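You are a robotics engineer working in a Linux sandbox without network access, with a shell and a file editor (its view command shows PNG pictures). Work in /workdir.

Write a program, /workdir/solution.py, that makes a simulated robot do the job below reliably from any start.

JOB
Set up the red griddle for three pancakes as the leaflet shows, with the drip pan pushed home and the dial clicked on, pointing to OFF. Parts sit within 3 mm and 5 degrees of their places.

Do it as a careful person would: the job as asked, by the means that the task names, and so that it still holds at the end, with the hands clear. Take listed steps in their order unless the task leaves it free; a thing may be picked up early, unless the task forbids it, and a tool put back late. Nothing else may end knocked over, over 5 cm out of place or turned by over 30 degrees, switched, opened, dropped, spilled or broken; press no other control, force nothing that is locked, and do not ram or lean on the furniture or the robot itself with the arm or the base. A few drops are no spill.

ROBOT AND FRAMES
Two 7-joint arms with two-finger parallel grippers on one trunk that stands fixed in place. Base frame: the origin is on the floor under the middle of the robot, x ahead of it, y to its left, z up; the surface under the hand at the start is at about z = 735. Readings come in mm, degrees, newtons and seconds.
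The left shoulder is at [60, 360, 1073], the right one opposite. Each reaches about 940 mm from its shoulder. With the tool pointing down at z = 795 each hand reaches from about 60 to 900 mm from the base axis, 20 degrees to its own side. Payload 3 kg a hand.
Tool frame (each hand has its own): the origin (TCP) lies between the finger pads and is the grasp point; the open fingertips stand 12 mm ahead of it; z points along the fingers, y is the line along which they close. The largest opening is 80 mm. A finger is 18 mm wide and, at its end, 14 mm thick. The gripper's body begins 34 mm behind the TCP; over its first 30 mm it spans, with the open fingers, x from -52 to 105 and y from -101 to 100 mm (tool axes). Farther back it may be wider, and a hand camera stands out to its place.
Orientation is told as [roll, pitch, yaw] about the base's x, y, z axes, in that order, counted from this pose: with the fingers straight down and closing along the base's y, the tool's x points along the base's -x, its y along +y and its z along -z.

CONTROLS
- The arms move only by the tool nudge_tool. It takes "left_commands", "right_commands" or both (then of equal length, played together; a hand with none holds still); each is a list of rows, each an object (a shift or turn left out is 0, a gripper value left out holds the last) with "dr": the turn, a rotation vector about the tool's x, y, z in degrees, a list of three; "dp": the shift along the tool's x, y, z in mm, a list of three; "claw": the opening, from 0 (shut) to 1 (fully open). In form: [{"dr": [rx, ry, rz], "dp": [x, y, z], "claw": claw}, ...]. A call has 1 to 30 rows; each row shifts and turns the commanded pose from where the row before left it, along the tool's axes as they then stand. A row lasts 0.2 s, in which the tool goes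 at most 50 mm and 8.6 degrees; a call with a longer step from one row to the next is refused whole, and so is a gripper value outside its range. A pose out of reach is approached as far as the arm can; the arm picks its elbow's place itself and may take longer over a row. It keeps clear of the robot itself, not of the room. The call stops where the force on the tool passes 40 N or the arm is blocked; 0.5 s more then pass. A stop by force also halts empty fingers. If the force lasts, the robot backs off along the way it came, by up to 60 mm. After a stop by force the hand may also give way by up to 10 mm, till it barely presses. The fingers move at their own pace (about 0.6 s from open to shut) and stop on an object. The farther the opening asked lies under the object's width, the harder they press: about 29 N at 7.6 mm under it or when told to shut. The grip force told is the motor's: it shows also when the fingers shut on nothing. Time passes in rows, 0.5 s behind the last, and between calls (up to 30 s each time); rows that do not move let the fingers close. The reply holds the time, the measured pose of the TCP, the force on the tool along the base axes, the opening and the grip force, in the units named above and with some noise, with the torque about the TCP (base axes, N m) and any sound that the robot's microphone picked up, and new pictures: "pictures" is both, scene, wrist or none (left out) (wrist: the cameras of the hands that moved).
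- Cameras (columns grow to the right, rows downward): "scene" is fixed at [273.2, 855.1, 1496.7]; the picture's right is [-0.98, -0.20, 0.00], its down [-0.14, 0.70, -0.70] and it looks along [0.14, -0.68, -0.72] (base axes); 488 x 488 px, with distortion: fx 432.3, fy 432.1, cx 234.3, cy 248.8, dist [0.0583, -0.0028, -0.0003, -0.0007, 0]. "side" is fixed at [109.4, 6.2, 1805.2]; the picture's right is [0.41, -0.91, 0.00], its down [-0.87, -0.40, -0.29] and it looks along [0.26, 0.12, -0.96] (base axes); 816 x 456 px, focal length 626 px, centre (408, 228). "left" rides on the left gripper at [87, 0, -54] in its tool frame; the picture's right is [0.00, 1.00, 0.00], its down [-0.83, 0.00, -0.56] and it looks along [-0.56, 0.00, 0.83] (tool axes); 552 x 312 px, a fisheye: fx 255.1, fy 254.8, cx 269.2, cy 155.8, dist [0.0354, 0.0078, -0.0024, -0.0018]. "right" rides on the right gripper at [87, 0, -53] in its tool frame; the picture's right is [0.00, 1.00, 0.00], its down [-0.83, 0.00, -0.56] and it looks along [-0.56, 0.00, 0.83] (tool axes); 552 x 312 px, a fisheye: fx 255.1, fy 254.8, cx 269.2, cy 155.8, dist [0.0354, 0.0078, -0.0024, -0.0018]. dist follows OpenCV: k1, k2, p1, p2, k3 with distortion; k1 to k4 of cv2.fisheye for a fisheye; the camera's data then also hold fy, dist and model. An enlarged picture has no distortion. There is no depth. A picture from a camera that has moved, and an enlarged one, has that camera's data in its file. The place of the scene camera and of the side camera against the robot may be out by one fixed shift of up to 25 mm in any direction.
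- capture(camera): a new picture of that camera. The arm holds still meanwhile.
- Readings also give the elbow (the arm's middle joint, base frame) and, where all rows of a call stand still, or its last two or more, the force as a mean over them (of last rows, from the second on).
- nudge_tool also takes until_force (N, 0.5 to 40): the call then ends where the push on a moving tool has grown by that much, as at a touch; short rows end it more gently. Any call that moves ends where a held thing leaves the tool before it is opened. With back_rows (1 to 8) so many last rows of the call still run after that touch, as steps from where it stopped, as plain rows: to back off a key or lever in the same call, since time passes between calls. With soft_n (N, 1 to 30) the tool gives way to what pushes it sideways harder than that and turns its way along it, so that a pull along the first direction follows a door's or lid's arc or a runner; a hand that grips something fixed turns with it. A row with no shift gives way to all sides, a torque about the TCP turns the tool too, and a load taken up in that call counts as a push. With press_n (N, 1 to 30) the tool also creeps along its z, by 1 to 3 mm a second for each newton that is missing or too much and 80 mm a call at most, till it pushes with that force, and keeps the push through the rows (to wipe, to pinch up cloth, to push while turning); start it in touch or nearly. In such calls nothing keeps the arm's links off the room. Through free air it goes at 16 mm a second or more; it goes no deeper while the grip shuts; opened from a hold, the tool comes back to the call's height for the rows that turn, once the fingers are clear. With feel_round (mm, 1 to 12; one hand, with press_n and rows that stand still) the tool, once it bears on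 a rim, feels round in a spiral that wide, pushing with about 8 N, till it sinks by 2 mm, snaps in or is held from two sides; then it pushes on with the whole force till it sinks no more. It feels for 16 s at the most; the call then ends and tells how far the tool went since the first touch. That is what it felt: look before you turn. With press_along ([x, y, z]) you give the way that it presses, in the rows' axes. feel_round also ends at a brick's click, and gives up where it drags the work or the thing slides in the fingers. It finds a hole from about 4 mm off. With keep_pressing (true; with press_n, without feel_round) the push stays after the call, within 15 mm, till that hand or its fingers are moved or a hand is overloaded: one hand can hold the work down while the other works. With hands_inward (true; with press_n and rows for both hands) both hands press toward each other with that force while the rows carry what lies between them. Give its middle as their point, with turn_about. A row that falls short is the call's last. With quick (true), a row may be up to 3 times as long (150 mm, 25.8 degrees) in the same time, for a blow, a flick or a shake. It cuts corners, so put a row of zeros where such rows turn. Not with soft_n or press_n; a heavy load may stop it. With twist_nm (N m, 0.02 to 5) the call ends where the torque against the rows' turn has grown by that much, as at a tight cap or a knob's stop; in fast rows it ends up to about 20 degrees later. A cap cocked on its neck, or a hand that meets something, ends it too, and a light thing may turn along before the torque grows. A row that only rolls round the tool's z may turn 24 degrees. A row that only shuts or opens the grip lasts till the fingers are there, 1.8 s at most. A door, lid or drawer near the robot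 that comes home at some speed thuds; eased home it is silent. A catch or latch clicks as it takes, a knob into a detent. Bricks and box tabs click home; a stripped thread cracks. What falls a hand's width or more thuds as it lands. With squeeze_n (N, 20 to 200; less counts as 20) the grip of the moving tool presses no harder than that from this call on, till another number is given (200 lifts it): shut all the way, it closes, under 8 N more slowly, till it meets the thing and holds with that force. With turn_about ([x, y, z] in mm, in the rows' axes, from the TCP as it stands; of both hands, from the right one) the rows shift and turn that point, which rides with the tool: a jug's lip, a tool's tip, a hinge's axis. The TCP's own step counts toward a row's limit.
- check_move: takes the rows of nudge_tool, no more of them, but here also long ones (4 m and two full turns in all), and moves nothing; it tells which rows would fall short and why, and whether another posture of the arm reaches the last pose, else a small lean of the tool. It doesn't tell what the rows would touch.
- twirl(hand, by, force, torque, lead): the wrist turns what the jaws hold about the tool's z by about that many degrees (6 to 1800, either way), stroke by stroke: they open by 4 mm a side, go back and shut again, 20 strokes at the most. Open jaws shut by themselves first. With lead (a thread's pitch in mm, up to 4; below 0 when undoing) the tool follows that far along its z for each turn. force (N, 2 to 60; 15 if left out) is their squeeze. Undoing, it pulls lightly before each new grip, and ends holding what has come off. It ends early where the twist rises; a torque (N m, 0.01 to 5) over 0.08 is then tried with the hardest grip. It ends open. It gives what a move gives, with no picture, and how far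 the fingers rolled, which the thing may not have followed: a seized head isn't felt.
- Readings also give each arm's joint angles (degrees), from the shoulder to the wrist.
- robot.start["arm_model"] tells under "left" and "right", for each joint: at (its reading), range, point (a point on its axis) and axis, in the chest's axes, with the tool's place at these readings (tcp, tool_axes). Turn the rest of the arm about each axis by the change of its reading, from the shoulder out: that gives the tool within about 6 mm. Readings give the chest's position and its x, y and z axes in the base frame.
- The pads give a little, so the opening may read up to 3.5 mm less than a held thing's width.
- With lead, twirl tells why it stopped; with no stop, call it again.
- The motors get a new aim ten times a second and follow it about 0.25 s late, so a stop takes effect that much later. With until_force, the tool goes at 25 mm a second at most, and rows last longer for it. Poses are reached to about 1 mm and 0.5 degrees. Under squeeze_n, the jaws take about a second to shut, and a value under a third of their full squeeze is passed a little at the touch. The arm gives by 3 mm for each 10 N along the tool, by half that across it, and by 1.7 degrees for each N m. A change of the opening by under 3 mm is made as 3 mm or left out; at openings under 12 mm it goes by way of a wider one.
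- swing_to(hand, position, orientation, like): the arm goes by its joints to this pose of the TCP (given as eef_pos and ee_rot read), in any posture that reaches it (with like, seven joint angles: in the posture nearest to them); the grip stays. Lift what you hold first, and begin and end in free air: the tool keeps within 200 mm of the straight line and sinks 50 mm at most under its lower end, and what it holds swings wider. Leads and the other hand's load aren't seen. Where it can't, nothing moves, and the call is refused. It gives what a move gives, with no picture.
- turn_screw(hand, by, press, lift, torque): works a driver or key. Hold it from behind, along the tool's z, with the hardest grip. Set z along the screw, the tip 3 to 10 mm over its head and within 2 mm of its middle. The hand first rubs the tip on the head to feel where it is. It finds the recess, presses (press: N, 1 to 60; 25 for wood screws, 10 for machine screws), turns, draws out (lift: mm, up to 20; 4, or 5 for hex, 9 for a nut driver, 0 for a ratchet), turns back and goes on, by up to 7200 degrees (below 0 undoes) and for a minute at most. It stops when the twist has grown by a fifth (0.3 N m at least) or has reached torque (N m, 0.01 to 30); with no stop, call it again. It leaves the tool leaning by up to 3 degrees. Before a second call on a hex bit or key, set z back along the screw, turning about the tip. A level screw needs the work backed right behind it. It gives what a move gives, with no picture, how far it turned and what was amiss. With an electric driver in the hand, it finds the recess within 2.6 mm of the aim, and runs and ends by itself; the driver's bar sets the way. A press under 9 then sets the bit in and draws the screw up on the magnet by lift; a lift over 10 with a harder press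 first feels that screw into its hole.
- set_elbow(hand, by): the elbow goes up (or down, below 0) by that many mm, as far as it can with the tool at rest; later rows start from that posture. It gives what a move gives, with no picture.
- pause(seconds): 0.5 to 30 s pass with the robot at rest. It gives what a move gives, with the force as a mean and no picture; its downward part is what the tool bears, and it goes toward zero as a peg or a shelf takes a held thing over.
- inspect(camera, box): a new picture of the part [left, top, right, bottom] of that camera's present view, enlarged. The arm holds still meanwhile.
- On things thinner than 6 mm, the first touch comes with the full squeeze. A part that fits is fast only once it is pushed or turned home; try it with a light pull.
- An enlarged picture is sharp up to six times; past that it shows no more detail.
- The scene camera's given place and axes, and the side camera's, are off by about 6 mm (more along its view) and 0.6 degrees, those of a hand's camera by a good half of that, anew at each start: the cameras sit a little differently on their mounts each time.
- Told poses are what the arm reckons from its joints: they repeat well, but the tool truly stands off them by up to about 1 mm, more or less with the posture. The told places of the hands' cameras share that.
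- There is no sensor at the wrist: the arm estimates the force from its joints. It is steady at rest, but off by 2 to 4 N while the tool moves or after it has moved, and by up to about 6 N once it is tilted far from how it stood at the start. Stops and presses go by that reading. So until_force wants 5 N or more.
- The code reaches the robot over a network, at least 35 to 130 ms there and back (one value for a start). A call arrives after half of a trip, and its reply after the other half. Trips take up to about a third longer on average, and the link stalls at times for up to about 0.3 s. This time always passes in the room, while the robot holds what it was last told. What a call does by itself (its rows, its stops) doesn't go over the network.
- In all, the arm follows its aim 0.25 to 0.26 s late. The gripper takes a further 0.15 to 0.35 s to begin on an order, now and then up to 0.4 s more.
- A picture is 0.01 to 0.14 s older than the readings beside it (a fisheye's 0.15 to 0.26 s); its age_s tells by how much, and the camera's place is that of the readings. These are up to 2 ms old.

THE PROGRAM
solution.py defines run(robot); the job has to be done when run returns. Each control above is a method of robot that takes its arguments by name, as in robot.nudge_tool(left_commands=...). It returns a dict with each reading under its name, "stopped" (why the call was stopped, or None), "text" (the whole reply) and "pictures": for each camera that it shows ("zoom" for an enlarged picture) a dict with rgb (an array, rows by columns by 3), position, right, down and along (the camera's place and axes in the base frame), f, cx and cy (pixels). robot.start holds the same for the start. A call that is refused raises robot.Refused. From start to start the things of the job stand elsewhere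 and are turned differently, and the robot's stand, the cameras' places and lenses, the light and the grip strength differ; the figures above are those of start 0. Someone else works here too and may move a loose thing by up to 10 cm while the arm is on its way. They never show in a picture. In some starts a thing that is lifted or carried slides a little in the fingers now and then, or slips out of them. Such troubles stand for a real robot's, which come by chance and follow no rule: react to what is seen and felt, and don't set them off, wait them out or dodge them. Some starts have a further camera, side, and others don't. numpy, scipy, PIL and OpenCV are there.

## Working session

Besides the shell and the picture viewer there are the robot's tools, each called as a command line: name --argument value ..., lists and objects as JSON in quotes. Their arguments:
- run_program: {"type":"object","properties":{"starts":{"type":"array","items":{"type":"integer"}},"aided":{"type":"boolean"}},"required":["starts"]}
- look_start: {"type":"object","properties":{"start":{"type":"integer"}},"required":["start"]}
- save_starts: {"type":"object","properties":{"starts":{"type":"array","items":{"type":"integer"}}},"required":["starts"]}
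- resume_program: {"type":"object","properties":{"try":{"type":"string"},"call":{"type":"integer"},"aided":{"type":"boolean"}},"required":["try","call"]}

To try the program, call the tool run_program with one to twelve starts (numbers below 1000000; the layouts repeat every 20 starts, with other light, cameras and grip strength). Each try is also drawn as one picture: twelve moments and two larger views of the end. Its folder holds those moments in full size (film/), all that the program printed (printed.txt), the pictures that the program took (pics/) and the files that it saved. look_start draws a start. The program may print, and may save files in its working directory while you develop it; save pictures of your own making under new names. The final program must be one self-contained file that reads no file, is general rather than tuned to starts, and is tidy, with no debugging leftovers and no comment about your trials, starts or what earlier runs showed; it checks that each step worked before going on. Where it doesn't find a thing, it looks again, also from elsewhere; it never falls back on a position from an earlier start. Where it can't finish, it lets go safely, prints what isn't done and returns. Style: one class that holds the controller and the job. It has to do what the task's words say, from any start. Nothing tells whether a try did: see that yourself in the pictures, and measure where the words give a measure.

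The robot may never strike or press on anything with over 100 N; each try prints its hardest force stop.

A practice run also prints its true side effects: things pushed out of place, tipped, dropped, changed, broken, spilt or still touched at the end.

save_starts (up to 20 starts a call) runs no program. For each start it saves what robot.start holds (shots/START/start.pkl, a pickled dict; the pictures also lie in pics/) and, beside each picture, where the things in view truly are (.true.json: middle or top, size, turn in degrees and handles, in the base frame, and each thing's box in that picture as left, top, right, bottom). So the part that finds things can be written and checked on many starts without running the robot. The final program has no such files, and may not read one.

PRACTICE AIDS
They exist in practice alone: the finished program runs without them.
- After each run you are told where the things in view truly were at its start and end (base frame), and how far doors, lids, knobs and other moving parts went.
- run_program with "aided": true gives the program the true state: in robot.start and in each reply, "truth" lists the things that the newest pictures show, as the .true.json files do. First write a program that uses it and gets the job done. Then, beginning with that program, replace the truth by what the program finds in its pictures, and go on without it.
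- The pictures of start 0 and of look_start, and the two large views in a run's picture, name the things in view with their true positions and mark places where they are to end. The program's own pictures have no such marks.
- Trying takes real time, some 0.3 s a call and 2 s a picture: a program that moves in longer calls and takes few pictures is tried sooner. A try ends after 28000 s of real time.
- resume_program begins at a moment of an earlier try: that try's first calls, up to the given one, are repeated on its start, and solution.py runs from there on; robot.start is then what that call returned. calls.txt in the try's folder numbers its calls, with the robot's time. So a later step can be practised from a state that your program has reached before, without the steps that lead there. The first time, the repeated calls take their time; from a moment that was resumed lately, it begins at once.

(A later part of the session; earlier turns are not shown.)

```bash
cd /workdir && ls -la . src src_v1 dev && cat src/00_head.py
```

```text
.:
total 112
drwxr-xr-x  9 agent agent  4096 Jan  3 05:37 .
drwxr-xr-x 22 root  root   4096 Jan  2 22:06 ..
drwxr-xr-x  2 agent agent  4096 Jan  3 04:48 dev
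drwxr-xr-x  2 agent agent  4096 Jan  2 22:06 pics
drwxr-xr-x 32 agent agent  4096 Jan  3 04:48 runs
drwxr-xr-x 22 agent agent  4096 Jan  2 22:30 shots
-rw-r--r--  1 agent agent 68239 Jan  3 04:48 solution.py
drwxr-xr-x  2 agent agent  4096 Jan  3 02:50 src
drwxr-xr-x  2 agent agent  4096 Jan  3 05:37 src_v1
drwxr-xr-x  3 agent agent  4096 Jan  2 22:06 start0

dev:
total 148
drwxr-xr-x 2 agent agent  4096 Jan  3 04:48 .
drwxr-xr-x 9 agent agent  4096 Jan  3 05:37 ..
-rw-r--r-- 1 agent agent  3062 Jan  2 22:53 ba.py
-rw-r--r-- 1 agent agent  3479 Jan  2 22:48 base.py
-rw-r--r-- 1 agent agent  1895 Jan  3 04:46 bias.py
-rw-r--r-- 1 agent agent   222 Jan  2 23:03 build.py
-rw-r--r-- 1 agent agent 61948 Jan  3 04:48 core.py
-rw-r--r-- 1 agent agent  1570 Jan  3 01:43 det.py
-rw-r--r-- 1 agent agent   807 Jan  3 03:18 err.py
-rw-r--r-- 1 agent agent   248 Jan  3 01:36 lay.py
-rw-r--r-- 1 agent agent  3324 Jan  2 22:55 meas.py
-rw-r--r-- 1 agent agent   723 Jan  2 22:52 mont.py
-rw-r--r-- 1 agent agent  3950 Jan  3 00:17 ol.py
-rw-r--r-- 1 agent agent  6093 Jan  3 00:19 t_exp.py
-rw-r--r-- 1 agent agent  6885 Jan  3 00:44 t_exp2.py
-rw-r--r-- 1 agent agent  4090 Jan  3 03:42 t_log.py
-rw-r--r-- 1 agent agent   835 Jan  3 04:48 t_res.py
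-rw-r--r-- 1 agent agent  1005 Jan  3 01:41 t_survey.py
-rw-r--r-- 1 agent agent  1360 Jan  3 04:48 t_x.py
-rw-r--r-- 1 agent agent  1182 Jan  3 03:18 vw.py

src:
total 88
drwxr-xr-x 2 agent agent  4096 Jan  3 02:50 .
drwxr-xr-x 9 agent agent  4096 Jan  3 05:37 ..
-rw-r--r-- 1 agent agent 11032 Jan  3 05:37 00_head.py
-rw-r--r-- 1 agent agent  7684 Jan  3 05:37 10_shapes.py
-rw-r--r-- 1 agent agent  6629 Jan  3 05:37 20_arm.py
-rw-r--r-- 1 agent agent 14460 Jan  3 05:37 30_camera.py
-rw-r--r-- 1 agent agent 10704 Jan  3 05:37 40_find.py
-rw-r--r-- 1 agent agent  6869 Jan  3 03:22 45_survey.py
-rw-r--r-- 1 agent agent  5407 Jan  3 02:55 50_plan.py
-rw-r--r-- 1 agent agent  8160 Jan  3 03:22 60_handle.py

src_v1:
total 84
drwxr-xr-x 2 agent agent  4096 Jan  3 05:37 .
drwxr-xr-x 9 agent agent  4096 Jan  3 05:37 ..
-rw-r--r-- 1 agent agent  8185 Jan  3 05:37 00_head.py
-rw-r--r-- 1 agent agent  6178 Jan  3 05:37 10_shapes.py
-rw-r--r-- 1 agent agent  4765 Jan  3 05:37 20_arm.py
-rw-r--r-- 1 agent agent 13577 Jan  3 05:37 30_camera.py
-rw-r--r-- 1 agent agent  8807 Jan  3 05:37 40_find.py
-rw-r--r-- 1 agent agent  6869 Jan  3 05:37 45_survey.py
-rw-r--r-- 1 agent agent  5407 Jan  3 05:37 50_plan.py
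-rw-r--r-- 1 agent agent  8160 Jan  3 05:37 60_handle.py
"""Sets up the red pancake griddle in the order of its leaflet.

Parts are found by fitting edge models to enlarged hand-camera pictures. Each one is looked at again
before it is gripped, measured in the fingers next to its place, set down by feel and checked afterwards.
A part that is moved or slips out is searched for again, and stood up if it has fallen over.
Lengths are mm, angles degrees, poses 4 x 4 matrices in the base frame. A part's own frame has its
origin under its middle, z up, and y toward the back of the griddle once it is in place.
"""
from types import SimpleNamespace

import cv2
import numpy as np
from scipy.optimize import least_squares
from scipy.spatial.transform import Rotation

HANDS = ("left", "right")
SIDE = {"left": 1, "right": -1}
DOWN = np.diag([-1.0, 1.0, -1.0, 1.0])
UP = np.array([0.0, 0.0, 1.0])
OPENING = 80.0
TABLE = 735.0
BOARD = 8.0
CELL, LAYER, PAD = 3.0, 6.0, 50
PAIRS = [(0, 0), (1, 1), (2, 2), (0, 1), (0, 2), (1, 2)]
NEVER = 1000.0
SURE = 0.62
UPSET = 22.0


def other(hand):
    return HANDS[1 - HANDS.index(hand)]


def shift(x=0.0, y=0.0, z=0.0):
    pose = np.eye(4)
    pose[:3, 3] = x, y, z
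    return pose


def turn(x=0.0, y=0.0, z=0.0):
    pose = np.eye(4)
    pose[:3, :3] = cv2.Rodrigues(np.radians(np.array([x, y, z], float)))[0]
    return pose


def carry(pose, points):
    return np.asarray(points, float) @ pose[:3, :3].T + pose[:3, 3]


def inverse(pose):
    back = np.eye(4)
    back[:3, :3] = pose[:3, :3].T
    back[:3, 3] = -pose[:3, :3].T @ pose[:3, 3]
    return back


def rotvec(pose):
    return Rotation.from_matrix(pose[:3, :3]).as_rotvec(degrees=True)


def length(vector):
    return np.linalg.norm(vector, axis=-1)


def wrap(angle):
    return (angle + 180.0) % 360.0 - 180.0


def heading(pose):
    """The turn about the vertical that is left when the pose's lean is taken out."""
    return np.degrees(np.arctan2(pose[1, 0] - pose[0, 1], pose[0, 0] + pose[1, 1]))


def lean(pose):
    return np.degrees(np.arccos(np.clip(pose[2, 2], -1, 1)))


def displaced(pose, step, pivot):
    """The pose shifted by step[:3] and turned by step[3:] about a point, all in base axes."""
    return shift(*(pivot + step[:3])) @ turn(*step[3:6]) @ shift(*-pivot) @ pose


def levelled(pose):
    return shift(*pose[:3, 3]) @ turn(z=heading(pose))


def raised(pose, level):
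    return shift(z=max(0.0, level - pose[2, 3])) @ pose


def angle_between(a, b):
    return np.degrees(np.arccos(np.clip(((a[:3, :3] * b[:3, :3]).sum() - 1) / 2, -1, 1)))


# An edge is a list of rows: point, tangent, way to the darker side (zero if unknown), 1 for a thin dark line,
# and the side from which it has to be seen (zero for any).
def line(a, b, darker=(0, 0, 0), thin=0, facing=(0, 0, 0), step=5.0):
    a, b = np.array(a, float), np.array(b, float)
    count = max(3, int(length(b - a) / step))
    points = a + (np.arange(count)[:, None] + 0.5) / count * (b - a)
    return np.c_[points, np.tile([*(b - a) / length(b - a), *darker, thin, *facing], (count, 1))]


def circle(radius, z, darker=0, facing=0, x=0.0, y=0.0, count=48):
    """darker and facing are -1 for the inside and 1 for the outside."""
    angle = (np.arange(count) + 0.5) * 2 * np.pi / count
    out = np.c_[np.cos(angle), np.sin(angle), np.zeros(count)]
    return np.c_[out * radius + [x, y, z], np.cross(UP, out), out * darker, np.zeros(count), out * facing]


def frame(half_x, half_y, z, darker=0, facing=0, y=0.0, corner=5.0, step=5.0):
    """The four sides of a level rectangle, without its corners."""
    sides = []
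    for out in np.array([(0, -1, 0), (0, 1, 0), (-1, 0, 0), (1, 0, 0)]):
        middle = out * (half_x, half_y, 0) + (0, y, z)
        along = np.cross(UP, out) * (half_x - corner, half_y - corner, 0)
        sides.append(line(middle - along, middle + along, out * darker, facing=out * facing, step=step))
    return np.vstack(sides)


def silhouette(low, high, darker, eye):
    """The edges that a box shows against what is behind it; darker is 1 if the box is the darker."""
    middle, half = np.add(high, low) / 2, np.subtract(high, low) / 2
    sides = []
    for along in np.eye(3)[half > 3]:
        a, b = np.roll(along, 1), np.roll(along, 2)
        for p, q in ((a, b), (a, -b), (-a, b), (-a, -b)):
            point, reach = middle + (p + q) * half, along * (half - 2)
            if ((eye - point) @ p > 0) != ((eye - point) @ q > 0):
                sides.append(line(point - reach, point + reach, -darker * (p + q), step=3))
    return sides


def block(low, high, step=6.0):
    """Points on the faces of a box."""
    axes = [np.linspace(a, b, int((b - a) / step) + 2) for a, b in zip(low, high)]
    points = np.stack(np.meshgrid(*axes), -1).reshape(-1, 3)
    return points[((points == low) | (points == high)).any(1)]


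def lathe(*profile):
    """Points on a round surface through the pairs of radius and height."""
    levels = np.vstack([np.linspace(a, b, int(length(np.subtract(b, a)) / 6) + 2) for a, b in zip(profile, profile[1:])])
    return np.vstack([circle(radius, z, count=int(radius * 1.2) + 1)[:, :3] for radius, z in levels])


def grip(at, opening, width, slant=0.0, cost=0.0, shut=0.0, back=0.0):
    """A way to hold a part. The fingers close along the y of the pose at, with the camera at its -x; slant leans the hand
    to that side. They go from opening toward shut and should stop at width."""
    return SimpleNamespace(pose=at @ turn(y=-slant) @ DOWN @ shift(z=-back), opening=opening, width=width, cost=cost, shut=shut)


def all_round(at, opening, width, shut=0.0):
    """Grips with the fingertips from every side of the line along which they close, for a part that has fallen over."""
    return [grip(at, opening, width, slant, shut=shut, back=5) for slant in range(0, 360, 10)]


def shape(edges, cloud, pivot, boxes=(), tubes=(), outlines=(), blocks=(), dark=(), mark=None, typical=0.8, yaw_step=0,
          tilts=(), grips=(), turning=(), keyed=False, reversible=False):
    """boxes (low, high) and tubes (radius, low, high, closed) hide what is behind them. outlines (radius, low, high,
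    darker) and blocks (low, high, darker) have edges that depend on the view. dark are points that look nearly black,
    mark the edges to spot it by, typical the share of its edges that pictures show. yaw_step is 0 if its edges are
    round. tilts are the ways it may lie after a fall, and turning the grips for those. A keyed part has to face one way."""
    cloud = np.vstack(cloud)
    low, high = cloud.min(0), cloud.max(0)
    spins = [turn(z=spin) for spin in range(0, 360, 360 if yaw_step else 15)]
    flipped = [shift(z=high[2]) @ turn(x=180) @ spin for spin in spins if reversible]
    return SimpleNamespace(edges=np.vstack(edges), cloud=cloud, pivot=pivot * UP, boxes=np.reshape(boxes, (-1, 2, 3)).astype(float),
                           tubes=tubes, outlines=outlines, blocks=blocks, dark=np.reshape(dark, (-1, 3)), mark=mark,
                           typical=typical, yaw_step=yaw_step, tilts=tilts, grips=grips, keyed=keyed,
                           turning=[way for way in turning if gap(way.pose, gripper(way.opening), cloud) > 1],
                           spins=spins[:1] if keyed else spins, symmetries=spins + flipped,
                           bounds=np.array([[low, high]]), centre=(low + high) / 2, size=length(high - low))


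def thing(kind, pose, place=None):
    """place is the pose in the griddle's frame once the thing belongs to it; pushed tells that a hand has put it there."""
    return SimpleNamespace(kind=kind, pose=pose, place=place, pushed=False, in_hand=None, grip=None)


def centre(item):
    return carry(item.pose, SHAPES[item.kind].centre)


def surface(item):
    return carry(item.pose, SHAPES[item.kind].cloud)


def alike(a, b):
    """Whether two sightings of one kind of part are about the same."""
    model = SHAPES[a.kind]
    return length(centre(a) - centre(b)) < 20 and min(angle_between(a.pose @ spin, b.pose) for spin in model.symmetries) < 40


def standing(kind, pose):
    """The pose moved so that the part's middle is over the origin and its lowest point at height 0."""
    model = SHAPES[kind]
    return shift(*-carry(pose, model.centre)[:2], -carry(pose, model.cloud)[:, 2].min()) @ pose


def landing(kind, in_hand, opening):
    """The most upright pose in which a part that is held like this can stand with the hand clear of the table."""
    hanging = DOWN @ in_hand
    axis = np.cross(hanging[:3, 2], UP)
    for angle in np.linspace(lean(hanging), 0, int(lean(hanging) / 4) + 2):
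        pose = standing(kind, turn(*axis * angle / (length(axis) + 1e-9)) @ hanging)
        heights = lowest(pose @ inverse(in_hand), gripper(opening))
        if heights[:5].min() > BOARD + 4 and heights.min() > 1:
            break
    return pose


def gripper(width):
    """The hand as boxes in its tool frame: the body, the box on its back, the camera, the wrist and two fingers."""
    boxes = [[(-26, -101, -100), (26, 101, -34)], [(-52, -21, -82), (-25, 21, -47)], [(25, -8, -90), (75, 8, -58)],
             [(72, -22, -76), (106, 22, -38)], [(-46, -46, -260), (46, 46, -100)]]
    for half, inner, outer, low, high in ((12, 15, 26, -36, -26), (11, 9, 25, -26, -16), (10, 4, 19, -16, -7), (9, 0, 14, -7, 12)):
        for s in (-1, 1):
            ys = sorted((s * (width / 2 + inner), s * (width / 2 + outer)))
            boxes.append([(-half, ys[0], low), (half, ys[1], high)])
    return np.array(boxes, float)


def gap(pose, boxes, cloud):
    """The least distance between boxes at a pose and points, up to 30 mm."""
    local = carry(inverse(pose), cloud)
    local = local[((local > boxes[:, 0].min(0) - 30) & (local < boxes[:, 1].max(0) + 30)).all(1)]
    outside = np.maximum(boxes[:, :1] - local, local - boxes[:, 1:])
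    return (length(np.maximum(outside, 0)) + np.minimum(outside.max(2), 0)).min(initial=30.0)


def lowest(pose, boxes):
    return (boxes * pose[2, :3]).min(1).sum(1) + pose[2, 3]


def crosses(start, end, boxes, tubes=()):
    """Which of the rays from the points start to the point end pass through a box or a tube's wall."""
    way = end - start
    way = np.where(abs(way) < 1e-9, 1e-9, way)
    limits = (boxes[:, :, None] - start) / way
    enter, leave = limits.min(1).max(2), limits.max(1).min(2)
    hit = ((enter < leave) & (leave > 0) & (enter < 1)).any(0)
    a, b, c = (way[:, :2] ** 2).sum(1), (way[:, :2] * start[:, :2]).sum(1), (start[:, :2] ** 2).sum(1)
    for radius, low, high, closed in tubes:
        root = b * b - a * (c - radius ** 2)
        near, far = ((-b + s * np.sqrt(np.maximum(root, 0))) / a for s in (-1, 1))
        first, last = np.sort([(low - start[:, 2]) / way[:, 2], (high - start[:, 2]) / way[:, 2]], axis=0)
        first = np.maximum(first, 0)
        if closed:
            hit |= (root > 0) & (np.maximum(near, first) < np.minimum(far, last))
        else:
            hit |= (root > 0) & (((near > first) & (near < last)) | ((far > first) & (far < last)))
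    return hit
```

```bash
cd /workdir && cat src/10_shapes.py src/20_arm.py
```

```text
RECESS = shift(0, 31, 46.2)
SEATS = [shift(x, -5, 5) for x in (-86, 0, 86)]
SLOT = shift(-70, -66.5, 10)
SHAFT = shift(99.7, -58, 47.5)
LEVEL = (5, 5, 0.3, 0.02, 0.02, 3)

SHAPES = {
    "griddle": shape(
        [line((-113, 31 + 29 * row, 46.2), (113, 31 + 29 * row, 46.2), thin=1, step=8) for row in (-1, 0, 1)]
        + [line((115 * s, 31 - 2 * s, 46.2), (115 * s, 31 - 27 * s, 46.2), thin=1, step=3) for s in (-1, 1)]
        + [frame(132.2, 47.2, 46.2, 1, y=31, corner=2), frame(135.8, 50.8, 52, -1, y=31), frame(143.1, 57.6, 52, y=31, corner=10),
           line((-133, -88, 46), (133, -88, 46)), line((-155, -66, 46), (-155, 66, 46)), line((155, -66, 46), (155, 66, 46)),
           circle(4.6, 46, x=33.5, y=-56, count=12), circle(9, 47.5, -1, x=99.7, y=-58, count=20)],
        [block((-155, -88, 0), (155, 88, 46), 9), frame(140, 54, 52, y=31, corner=0)[:, :3], carry(SHAFT, lathe((3, 0), (3, 12)))], 46,
        boxes=[[(-154, -87, 0), (154, 87, 45.5)], [(-142, -26, 45), (142, -20, 51.6)], [(-142, 82, 45), (142, 88, 51.6)],
               [(-142, -20, 45), (-136, 82, 51.6)], [(136, -20, 45), (142, 82, 51.6)]], typical=0.9, yaw_step=4),
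    "leaflet": shape(
        [line((-200, 0, 4), (200, 0, 4), step=12)] + [line((210 * s, 3, 9), (210 * s, 90, 159), step=12) for s in (-1, 1)],
        [line((-210, 0.58 * z, z + 4), (210, 0.58 * z, z + 4), step=12)[:, :3] for z in range(0, 265, 10)], 4),
    "plate": shape(
        [frame(135, 50, 5, 0, -1, step=7), frame(135, 50, 0, 0, 1, step=7),
         line((-125, 48.7, 29.7), (125, 48.7, 29.7), (0, -1, 0), facing=(0, -1, 0), step=8),
         line((-125, 45, 5), (125, 45, 5), (0, 1, 0), facing=(0, -1, 0), step=8)]
        + [circle(radius, z, darker, facing, seat[0, 3], seat[1, 3], 28) for seat in SEATS
           for radius, z, darker, facing in ((34.6, 9, 1, 1), (34.6, 5, -1, 1), (33, 9, -1, -1), (31.8, 5, 1, -1))],
        [block((-135, -50, 0), (135, 50, 5), 9), block((-131, 45, 5), (131, 49, 30))], 5,
        boxes=[[(-134.5, -49.5, 0.3), (134.5, 49.5, 4.7)], [(-130, 45.5, 4), (130, 48.3, 29.3)]],
        dark=[(x, y, 5) for x in range(-120, 121, 40) for y in (-40, 0, 36)], yaw_step=4, keyed=True,
        tilts=[turn(x, y) for x in range(-24, 25, 12) for y in range(-14, 15, 7)],
        grips=[grip(shift(x, 47, 23) @ turn(z=yaw), 20, 4.5, cost=abs(x) / 30) for x in (0, -30, 30) for yaw in (0, 180)],
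        turning=[way for yaw in (0, 180) for way in all_round(shift(0, 47, 20) @ turn(z=yaw), 20, 4.5)]),
    "ring": shape(
        [circle(29.9, 40, -1), circle(30.9, 40, 0, -1), circle(29.9, 0, 0, -1), circle(30.9, 0, 0, 1)],
        [lathe((31, 0), (31, 40))], 30, tubes=[(30.4, 0.3, 39.6, False)], outlines=[(30.9, 2, 38, 0)], typical=0.66,
        tilts=[turn(x) for x in (30, 60, 90)], reversible=True,
        grips=[grip(shift(0, 0, 38), 77, 61.5, slant, abs(slant) / 20) for slant in (0, -15, 15, -25)]
        + [grip(shift(0, 30.4 * s, 40), 18, 2.5, slant, 1.5 + abs(slant) / 20) for s in (-1, 1) for slant in (0, -20)],
        turning=all_round(shift(z=31), 77, 61.5)),
    "collar": shape(
        [circle(28, 52, -1), circle(28.5, 52, 0, -1), circle(28, 0, 0, -1), circle(28.5, 0, 0, 1)],
        [lathe((28.5, 0), (28.5, 52))], 40, tubes=[(28.25, 0.2, 51.7, False)], outlines=[(28.5, 2, 50, 0)], typical=0.84,
        tilts=[turn(x) for x in (30, 60, 90)], reversible=True,
        grips=[grip(shift(0, 28.2 * s, 54), 18, 2.2, slant, abs(slant) / 15) for s in (-1, 1) for slant in (0, -15)],
        turning=all_round(shift(z=41), 74, 51, shut=49)),
    "cover": shape(
        [circle(37.4, 0), circle(37.5, 3.5, 0, -1), circle(11, 88.4, -1, -1, count=40), circle(11, 78, -1, 1, count=40)],
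        [lathe((39, 0), (39, 52), (34, 62), (22, 69), (11, 71), (11, 90), (0, 90))], 84,
        tubes=[(10.5, 78.5, 88, True)], outlines=[(39, 4, 48, 0), (11, 79, 87, -1)], dark=circle(4, 90, count=4)[:, :3],
        mark=np.vstack([circle(11, 88.4, count=40), circle(11, 82, count=24)]), typical=0.68,
        tilts=[turn(x) for x in (30, 60, 90, 115)],
        grips=[grip(shift(z=85), 46, 21.5, slant, abs(slant) / 15) for slant in (0, -15)],
        turning=all_round(shift(z=84), 46, 21.5)),
    "pan": shape(
        [line((29.4 * s, -18, 16), (29.4 * s, 41, 16), step=4) for s in (-1, 1)] + [line((-25, 45.4, 16), (25, 45.4, 16), step=4)],
        [block((-30, -22, 0), (30, 46, 16)), block((-35, -25, 0), (35, -22, 22)), block((-13, -46, 3), (13, -26, 19))], 16,
        boxes=[[(-34.5, -24.8, 0.9), (34.5, -22.4, 21.6)], [(-12.4, -45.2, 3.4), (12.4, -24, 18.6)], [(-29, -22, 0.5), (29, 45, 15)]],
        blocks=[((-34.9, -25.2, 0.5), (34.9, -22, 22), 1), ((-12.8, -45.6, 3), (12.8, -26, 19), 1)],
        dark=[(x, y, z) for x in (-7, 7) for y in (-40, -32) for z in (3, 19)], typical=0.72, yaw_step=10, keyed=True,
        tilts=[turn(x) for x in (-30, 30, -150, 150, 180)] + [turn(y=y) for y in (-30, 30, -90, 90, -150, 150)],
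        grips=[grip(shift(0, -37.5, 16.5) @ turn(z=90), 44, 26, slant, slant / 30) for slant in (0, 10)],
        turning=[way for s in (-1, 1) for z in (7, 15) for way in all_round(shift(0, -37, z) @ turn(z=90 * s), 44, 26)]
        + [way for s in (-1, 1) for way in all_round(shift(0, -38, 11) @ turn(x=90 * s), 36, 17)]),
    "dial": shape(
        [circle(16, 0, 0, 1, count=32), circle(16, 2.6, count=32), circle(13.3, 2.6, -1, 1, count=32),
         circle(13.2, 16.7, count=32), circle(12, 18, 0, 1, count=32)],
        [lathe((16, 0), (13, 18), (0, 18))], 14, tubes=[(12.8, 0, 16.3, True), (15.6, 0.2, 2.3, True)], outlines=[(13.25, 4, 16, 0)],
        dark=[(0, y, 18.2) for y in (3, 6, 9)], typical=0.66, keyed=True, tilts=[turn(x) for x in (40, 100, 140, 180)],
        grips=[grip(shift(z=17) @ turn(z=yaw), 46, 28, slant, slant / 40) for yaw in range(0, 360, 15) for slant in (0, 10, 18)],
        turning=[way for z in (3, 13) for way in all_round(shift(z=z), 50, 29.5)]),
}
KIT = {"plate": 1, "ring": 3, "collar": 3, "cover": 3, "pan": 1, "dial": 1}

# The leaflet's steps, each row of seats from its far end so that nothing is carried over what is already in place.
STEPS = ([("plate", RECESS)] + [("ring", RECESS @ seat) for seat in SEATS[::-1]]
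         + [(kind, RECESS @ seat) for kind in ("collar", "cover") for seat in SEATS] + [("pan", SLOT), ("dial", SHAFT)])


def way_in(route, base=None, touch=6, past=1.5, mouth=0.0, feel=0, presses=()):
    """How a part goes in. route are offsets from its place: it is measured at the first, along with the part base that it
    has to fit into, and goes by feel from the last, aiming past its place until the force touch. Nearer than mouth it
    has entered; if not, it may feel round by so many mm. presses are the forces that are tried until it snaps home."""
    route = np.array(route, float)
    return SimpleNamespace(route=route, ahead=-route[-1] / length(route[-1]), base=base, touch=touch, past=past,
                           mouth=mouth, feel=feel, presses=presses)


WAYS = {
    "plate": way_in([(0, -70, 45), (0, 0, 16)], touch=7, mouth=3.5, feel=5),
    "ring": way_in([(0, 0, 14)], "plate", mouth=2.5, feel=3),
    "collar": way_in([(0, 0, 48)], "ring", past=-0.5),
    "cover": way_in([(0, 0, 60)], past=1.0),
    "pan": way_in([(0, -45, 70), (0, -80, 70), (0, -80, 0)], touch=32, past=10, mouth=66),
    "dial": way_in([(0, 0, 22)], past=0, mouth=9, feel=4, presses=(30, 36)),
}

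# The fingertips of the free hand while it holds the griddle down, clear of the covers, the controls and the other hand.
BRACES = {"left": shift(-149, 40, 46) @ turn(y=-45) @ turn(z=135) @ DOWN,
          "right": shift(70, -74, 46) @ turn(z=-30) @ turn(y=38) @ turn(z=255) @ DOWN}


class GriddleJob:
    def __init__(self, robot):
        self.robot = robot
        self.reading = dict(robot.start)
        self.stopped = None
        self.heard = ""
        self.rng = np.random.default_rng(0)
        self.griddle = None
        self.things = []
        self.ghosts = []
        self.barred = []
        self.working = HANDS[0]
        self.bracing = None
        self.held = {hand: None for hand in HANDS}
        self.mount = {hand: inverse(self.tool(hand)) @ self.told_camera(robot.start["pictures"][hand]) for hand in HANDS}
        self.mount_error = {hand: np.eye(4) for hand in HANDS}
        self.shoulder = {hand: np.add(robot.start["chest position"], robot.start["arm_model"][hand]["point"][0])
                         for hand in HANDS}

    # ------------------------------------------------------------------ arms

    def call(self, control, **arguments):
        reply = getattr(self.robot, control)(**arguments)
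        self.reading.update(reply)
        self.heard += " ".join(row for row in reply["text"].splitlines() if row.startswith("heard"))
        return reply

    def tool(self, hand):
        pose = shift(*self.reading[hand + "_eef_pos"])
        pose[:3, :3] = Rotation.from_euler("xyz", self.reading[hand + "_ee_rot"], degrees=True).as_matrix()
        return pose @ DOWN

    def width(self, hand):
        return self.reading[hand + "_grip_width"]

    def bearing(self, hand, pose):
        offset = pose[:3, 3] - self.shoulder[hand]
        return np.degrees(np.arctan2(offset[1], offset[0]))

    def wrist_yaw(self, hand, pose):
        """The tool's yaw, counted through the range of the last joint rather than across its gap."""
        middle = self.bearing(hand, pose) - 45 * SIDE[hand]
        return middle + wrap(heading(pose @ DOWN) - middle)

    def strain(self, hand, pose):
        """0 for a pose that the arm takes with its elbow up and room to spare, 1 or more at its limits."""
        flange = pose[:3, 3] - 207 * pose[:3, 2] - self.shoulder[hand]
        across = flange - (flange @ pose[:3, 2]) * pose[:3, 2]
        wrist = flange - 88 * across / length(across)
        twist = abs(self.wrist_yaw(hand, pose) - self.bearing(hand, pose) + 45 * SIDE[hand])
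        return max(0.0, (length(wrist) - 640) / 70, (340 - length(wrist[:2])) / 110, (twist - 125) / 35)

    def path(self, hand, start, goal, step, sweep=8.0):
        """Poses along a straight line, with lean and yaw changing evenly, at most step mm and sweep degrees apart."""
        yaws = [self.wrist_yaw(hand, pose) for pose in (start, goal)]
        leans = [rotvec(pose @ DOWN @ turn(z=-yaw)) for pose, yaw in zip((start, goal), yaws)]
        way = goal[:3, 3] - start[:3, 3]
        count = int(max(length(way) / step, (abs(yaws[1] - yaws[0]) + length(leans[1] - leans[0])) / sweep)) + 1
        return [shift(*(start[:3, 3] + t * way)) @ turn(*(leans[0] + t * (leans[1] - leans[0])))
                @ turn(z=yaws[0] + t * (yaws[1] - yaws[0])) @ DOWN for t in np.arange(1, count + 1) / count]

    def trace(self, hand, stops, step, sweep=8.0):
        return stops[:1] + [pose for a, b in zip(stops, stops[1:]) for pose in self.path(hand, a, b, step, sweep)]

    def rows(self, hand, stops, step, sweep=8.0):
        poses = self.trace(hand, stops, step, sweep)
        steps = [inverse(a) @ b for a, b in zip(poses, poses[1:])]
        return [{"dp": s[:3, 3].tolist(), "dr": rotvec(s).tolist()} for s in steps]

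    def crossing(self, hand, start, goal, level):
        """The stops of a way at a level from over one pose to over another, bent away from the shoulder if need be."""
        poses = self.trace(hand, [raised(start, level), raised(goal, level)], 30)
        spokes = np.array([pose[:2, 3] - self.shoulder[hand][:2] for pose in poses])
        radii = length(spokes)
        nearest = radii.argmin()
        lack = min(radii[0], radii[-1], 450) - radii[nearest]
        bend = [shift(*spokes[nearest] * lack / radii[nearest]) @ poses[nearest]] if lack > 10 else []
        return [poses[0], *bend, poses[-1]]

    def nudge(self, hand, rows, **options):
        for first in range(0, len(rows), 30):
            self.stopped = self.call("nudge_tool", **{hand + "_commands": rows[first:first + 30]}, **options)["stopped"]
            if self.stopped:
                break

    def miss(self, hand, goal):
        return length((self.tool(hand) - goal)[:3, 3]), angle_between(self.tool(hand), goal)

    def reached(self, hand, goal):
        distance, angle = self.miss(hand, goal)
        return not self.stopped and distance < 8 and angle < 3

    def move(self, hand, *goals, step=45.0, rest=0, **options):
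        """Goes through the goals on straight lines, and rests for so many rows."""
        self.nudge(hand, self.rows(hand, [self.tool(hand), *goals], step) + [{} for _ in range(rest)], **options)

    def set_opening(self, hand, opening):
        self.nudge(hand, [{"claw": opening / OPENING}, {}, {}])

    def can_follow(self, hand, *legs):
        """Whether the arm, from its present posture, could cross to each list of poses in turn and go through it."""
        stops = [self.tool(hand)]
        for leg in legs:
            stops += self.crossing(hand, stops[-1], leg[0], leg[0][2, 3]) + leg[1:]
        try:
            return "every row is in reach" in self.robot.check_move(**{hand + "_commands": self.rows(hand, stops, 600, 70)})["text"]
        except self.robot.Refused:
            return False

    def swing(self, hand, pose):
        """Takes the empty hand high over a pose, with the arm in a posture like the one that it began in."""
        self.move(hand, raised(self.tool(hand), TABLE + 330))
        pose = raised(pose, TABLE + 330) @ DOWN
        try:
            self.call("swing_to", hand=hand, position=pose[:3, 3].tolist(), like=self.robot.start[hand + "_joint angles"],
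                      orientation=Rotation.from_matrix(pose[:3, :3]).as_euler("xyz", degrees=True).tolist())
        except self.robot.Refused:
            return False
        return True

    def twisted(self, hand):
        return abs(self.reading[hand + "_joint angles"][2]) > 70

    def park(self, hand):
        """Takes the empty hand up and out of the other's way."""
        home = shift(540, 700 * SIDE[hand], TABLE + 330) @ DOWN
        if self.miss(hand, home)[0] > 20:
            self.move(hand, *self.crossing(hand, self.tool(hand), home, TABLE + 300))
        if self.miss(hand, home)[0] > 20 or self.twisted(hand):
            self.swing(hand, home)

    def use(self, hand):
        self.working = hand
        self.park(other(hand))
```

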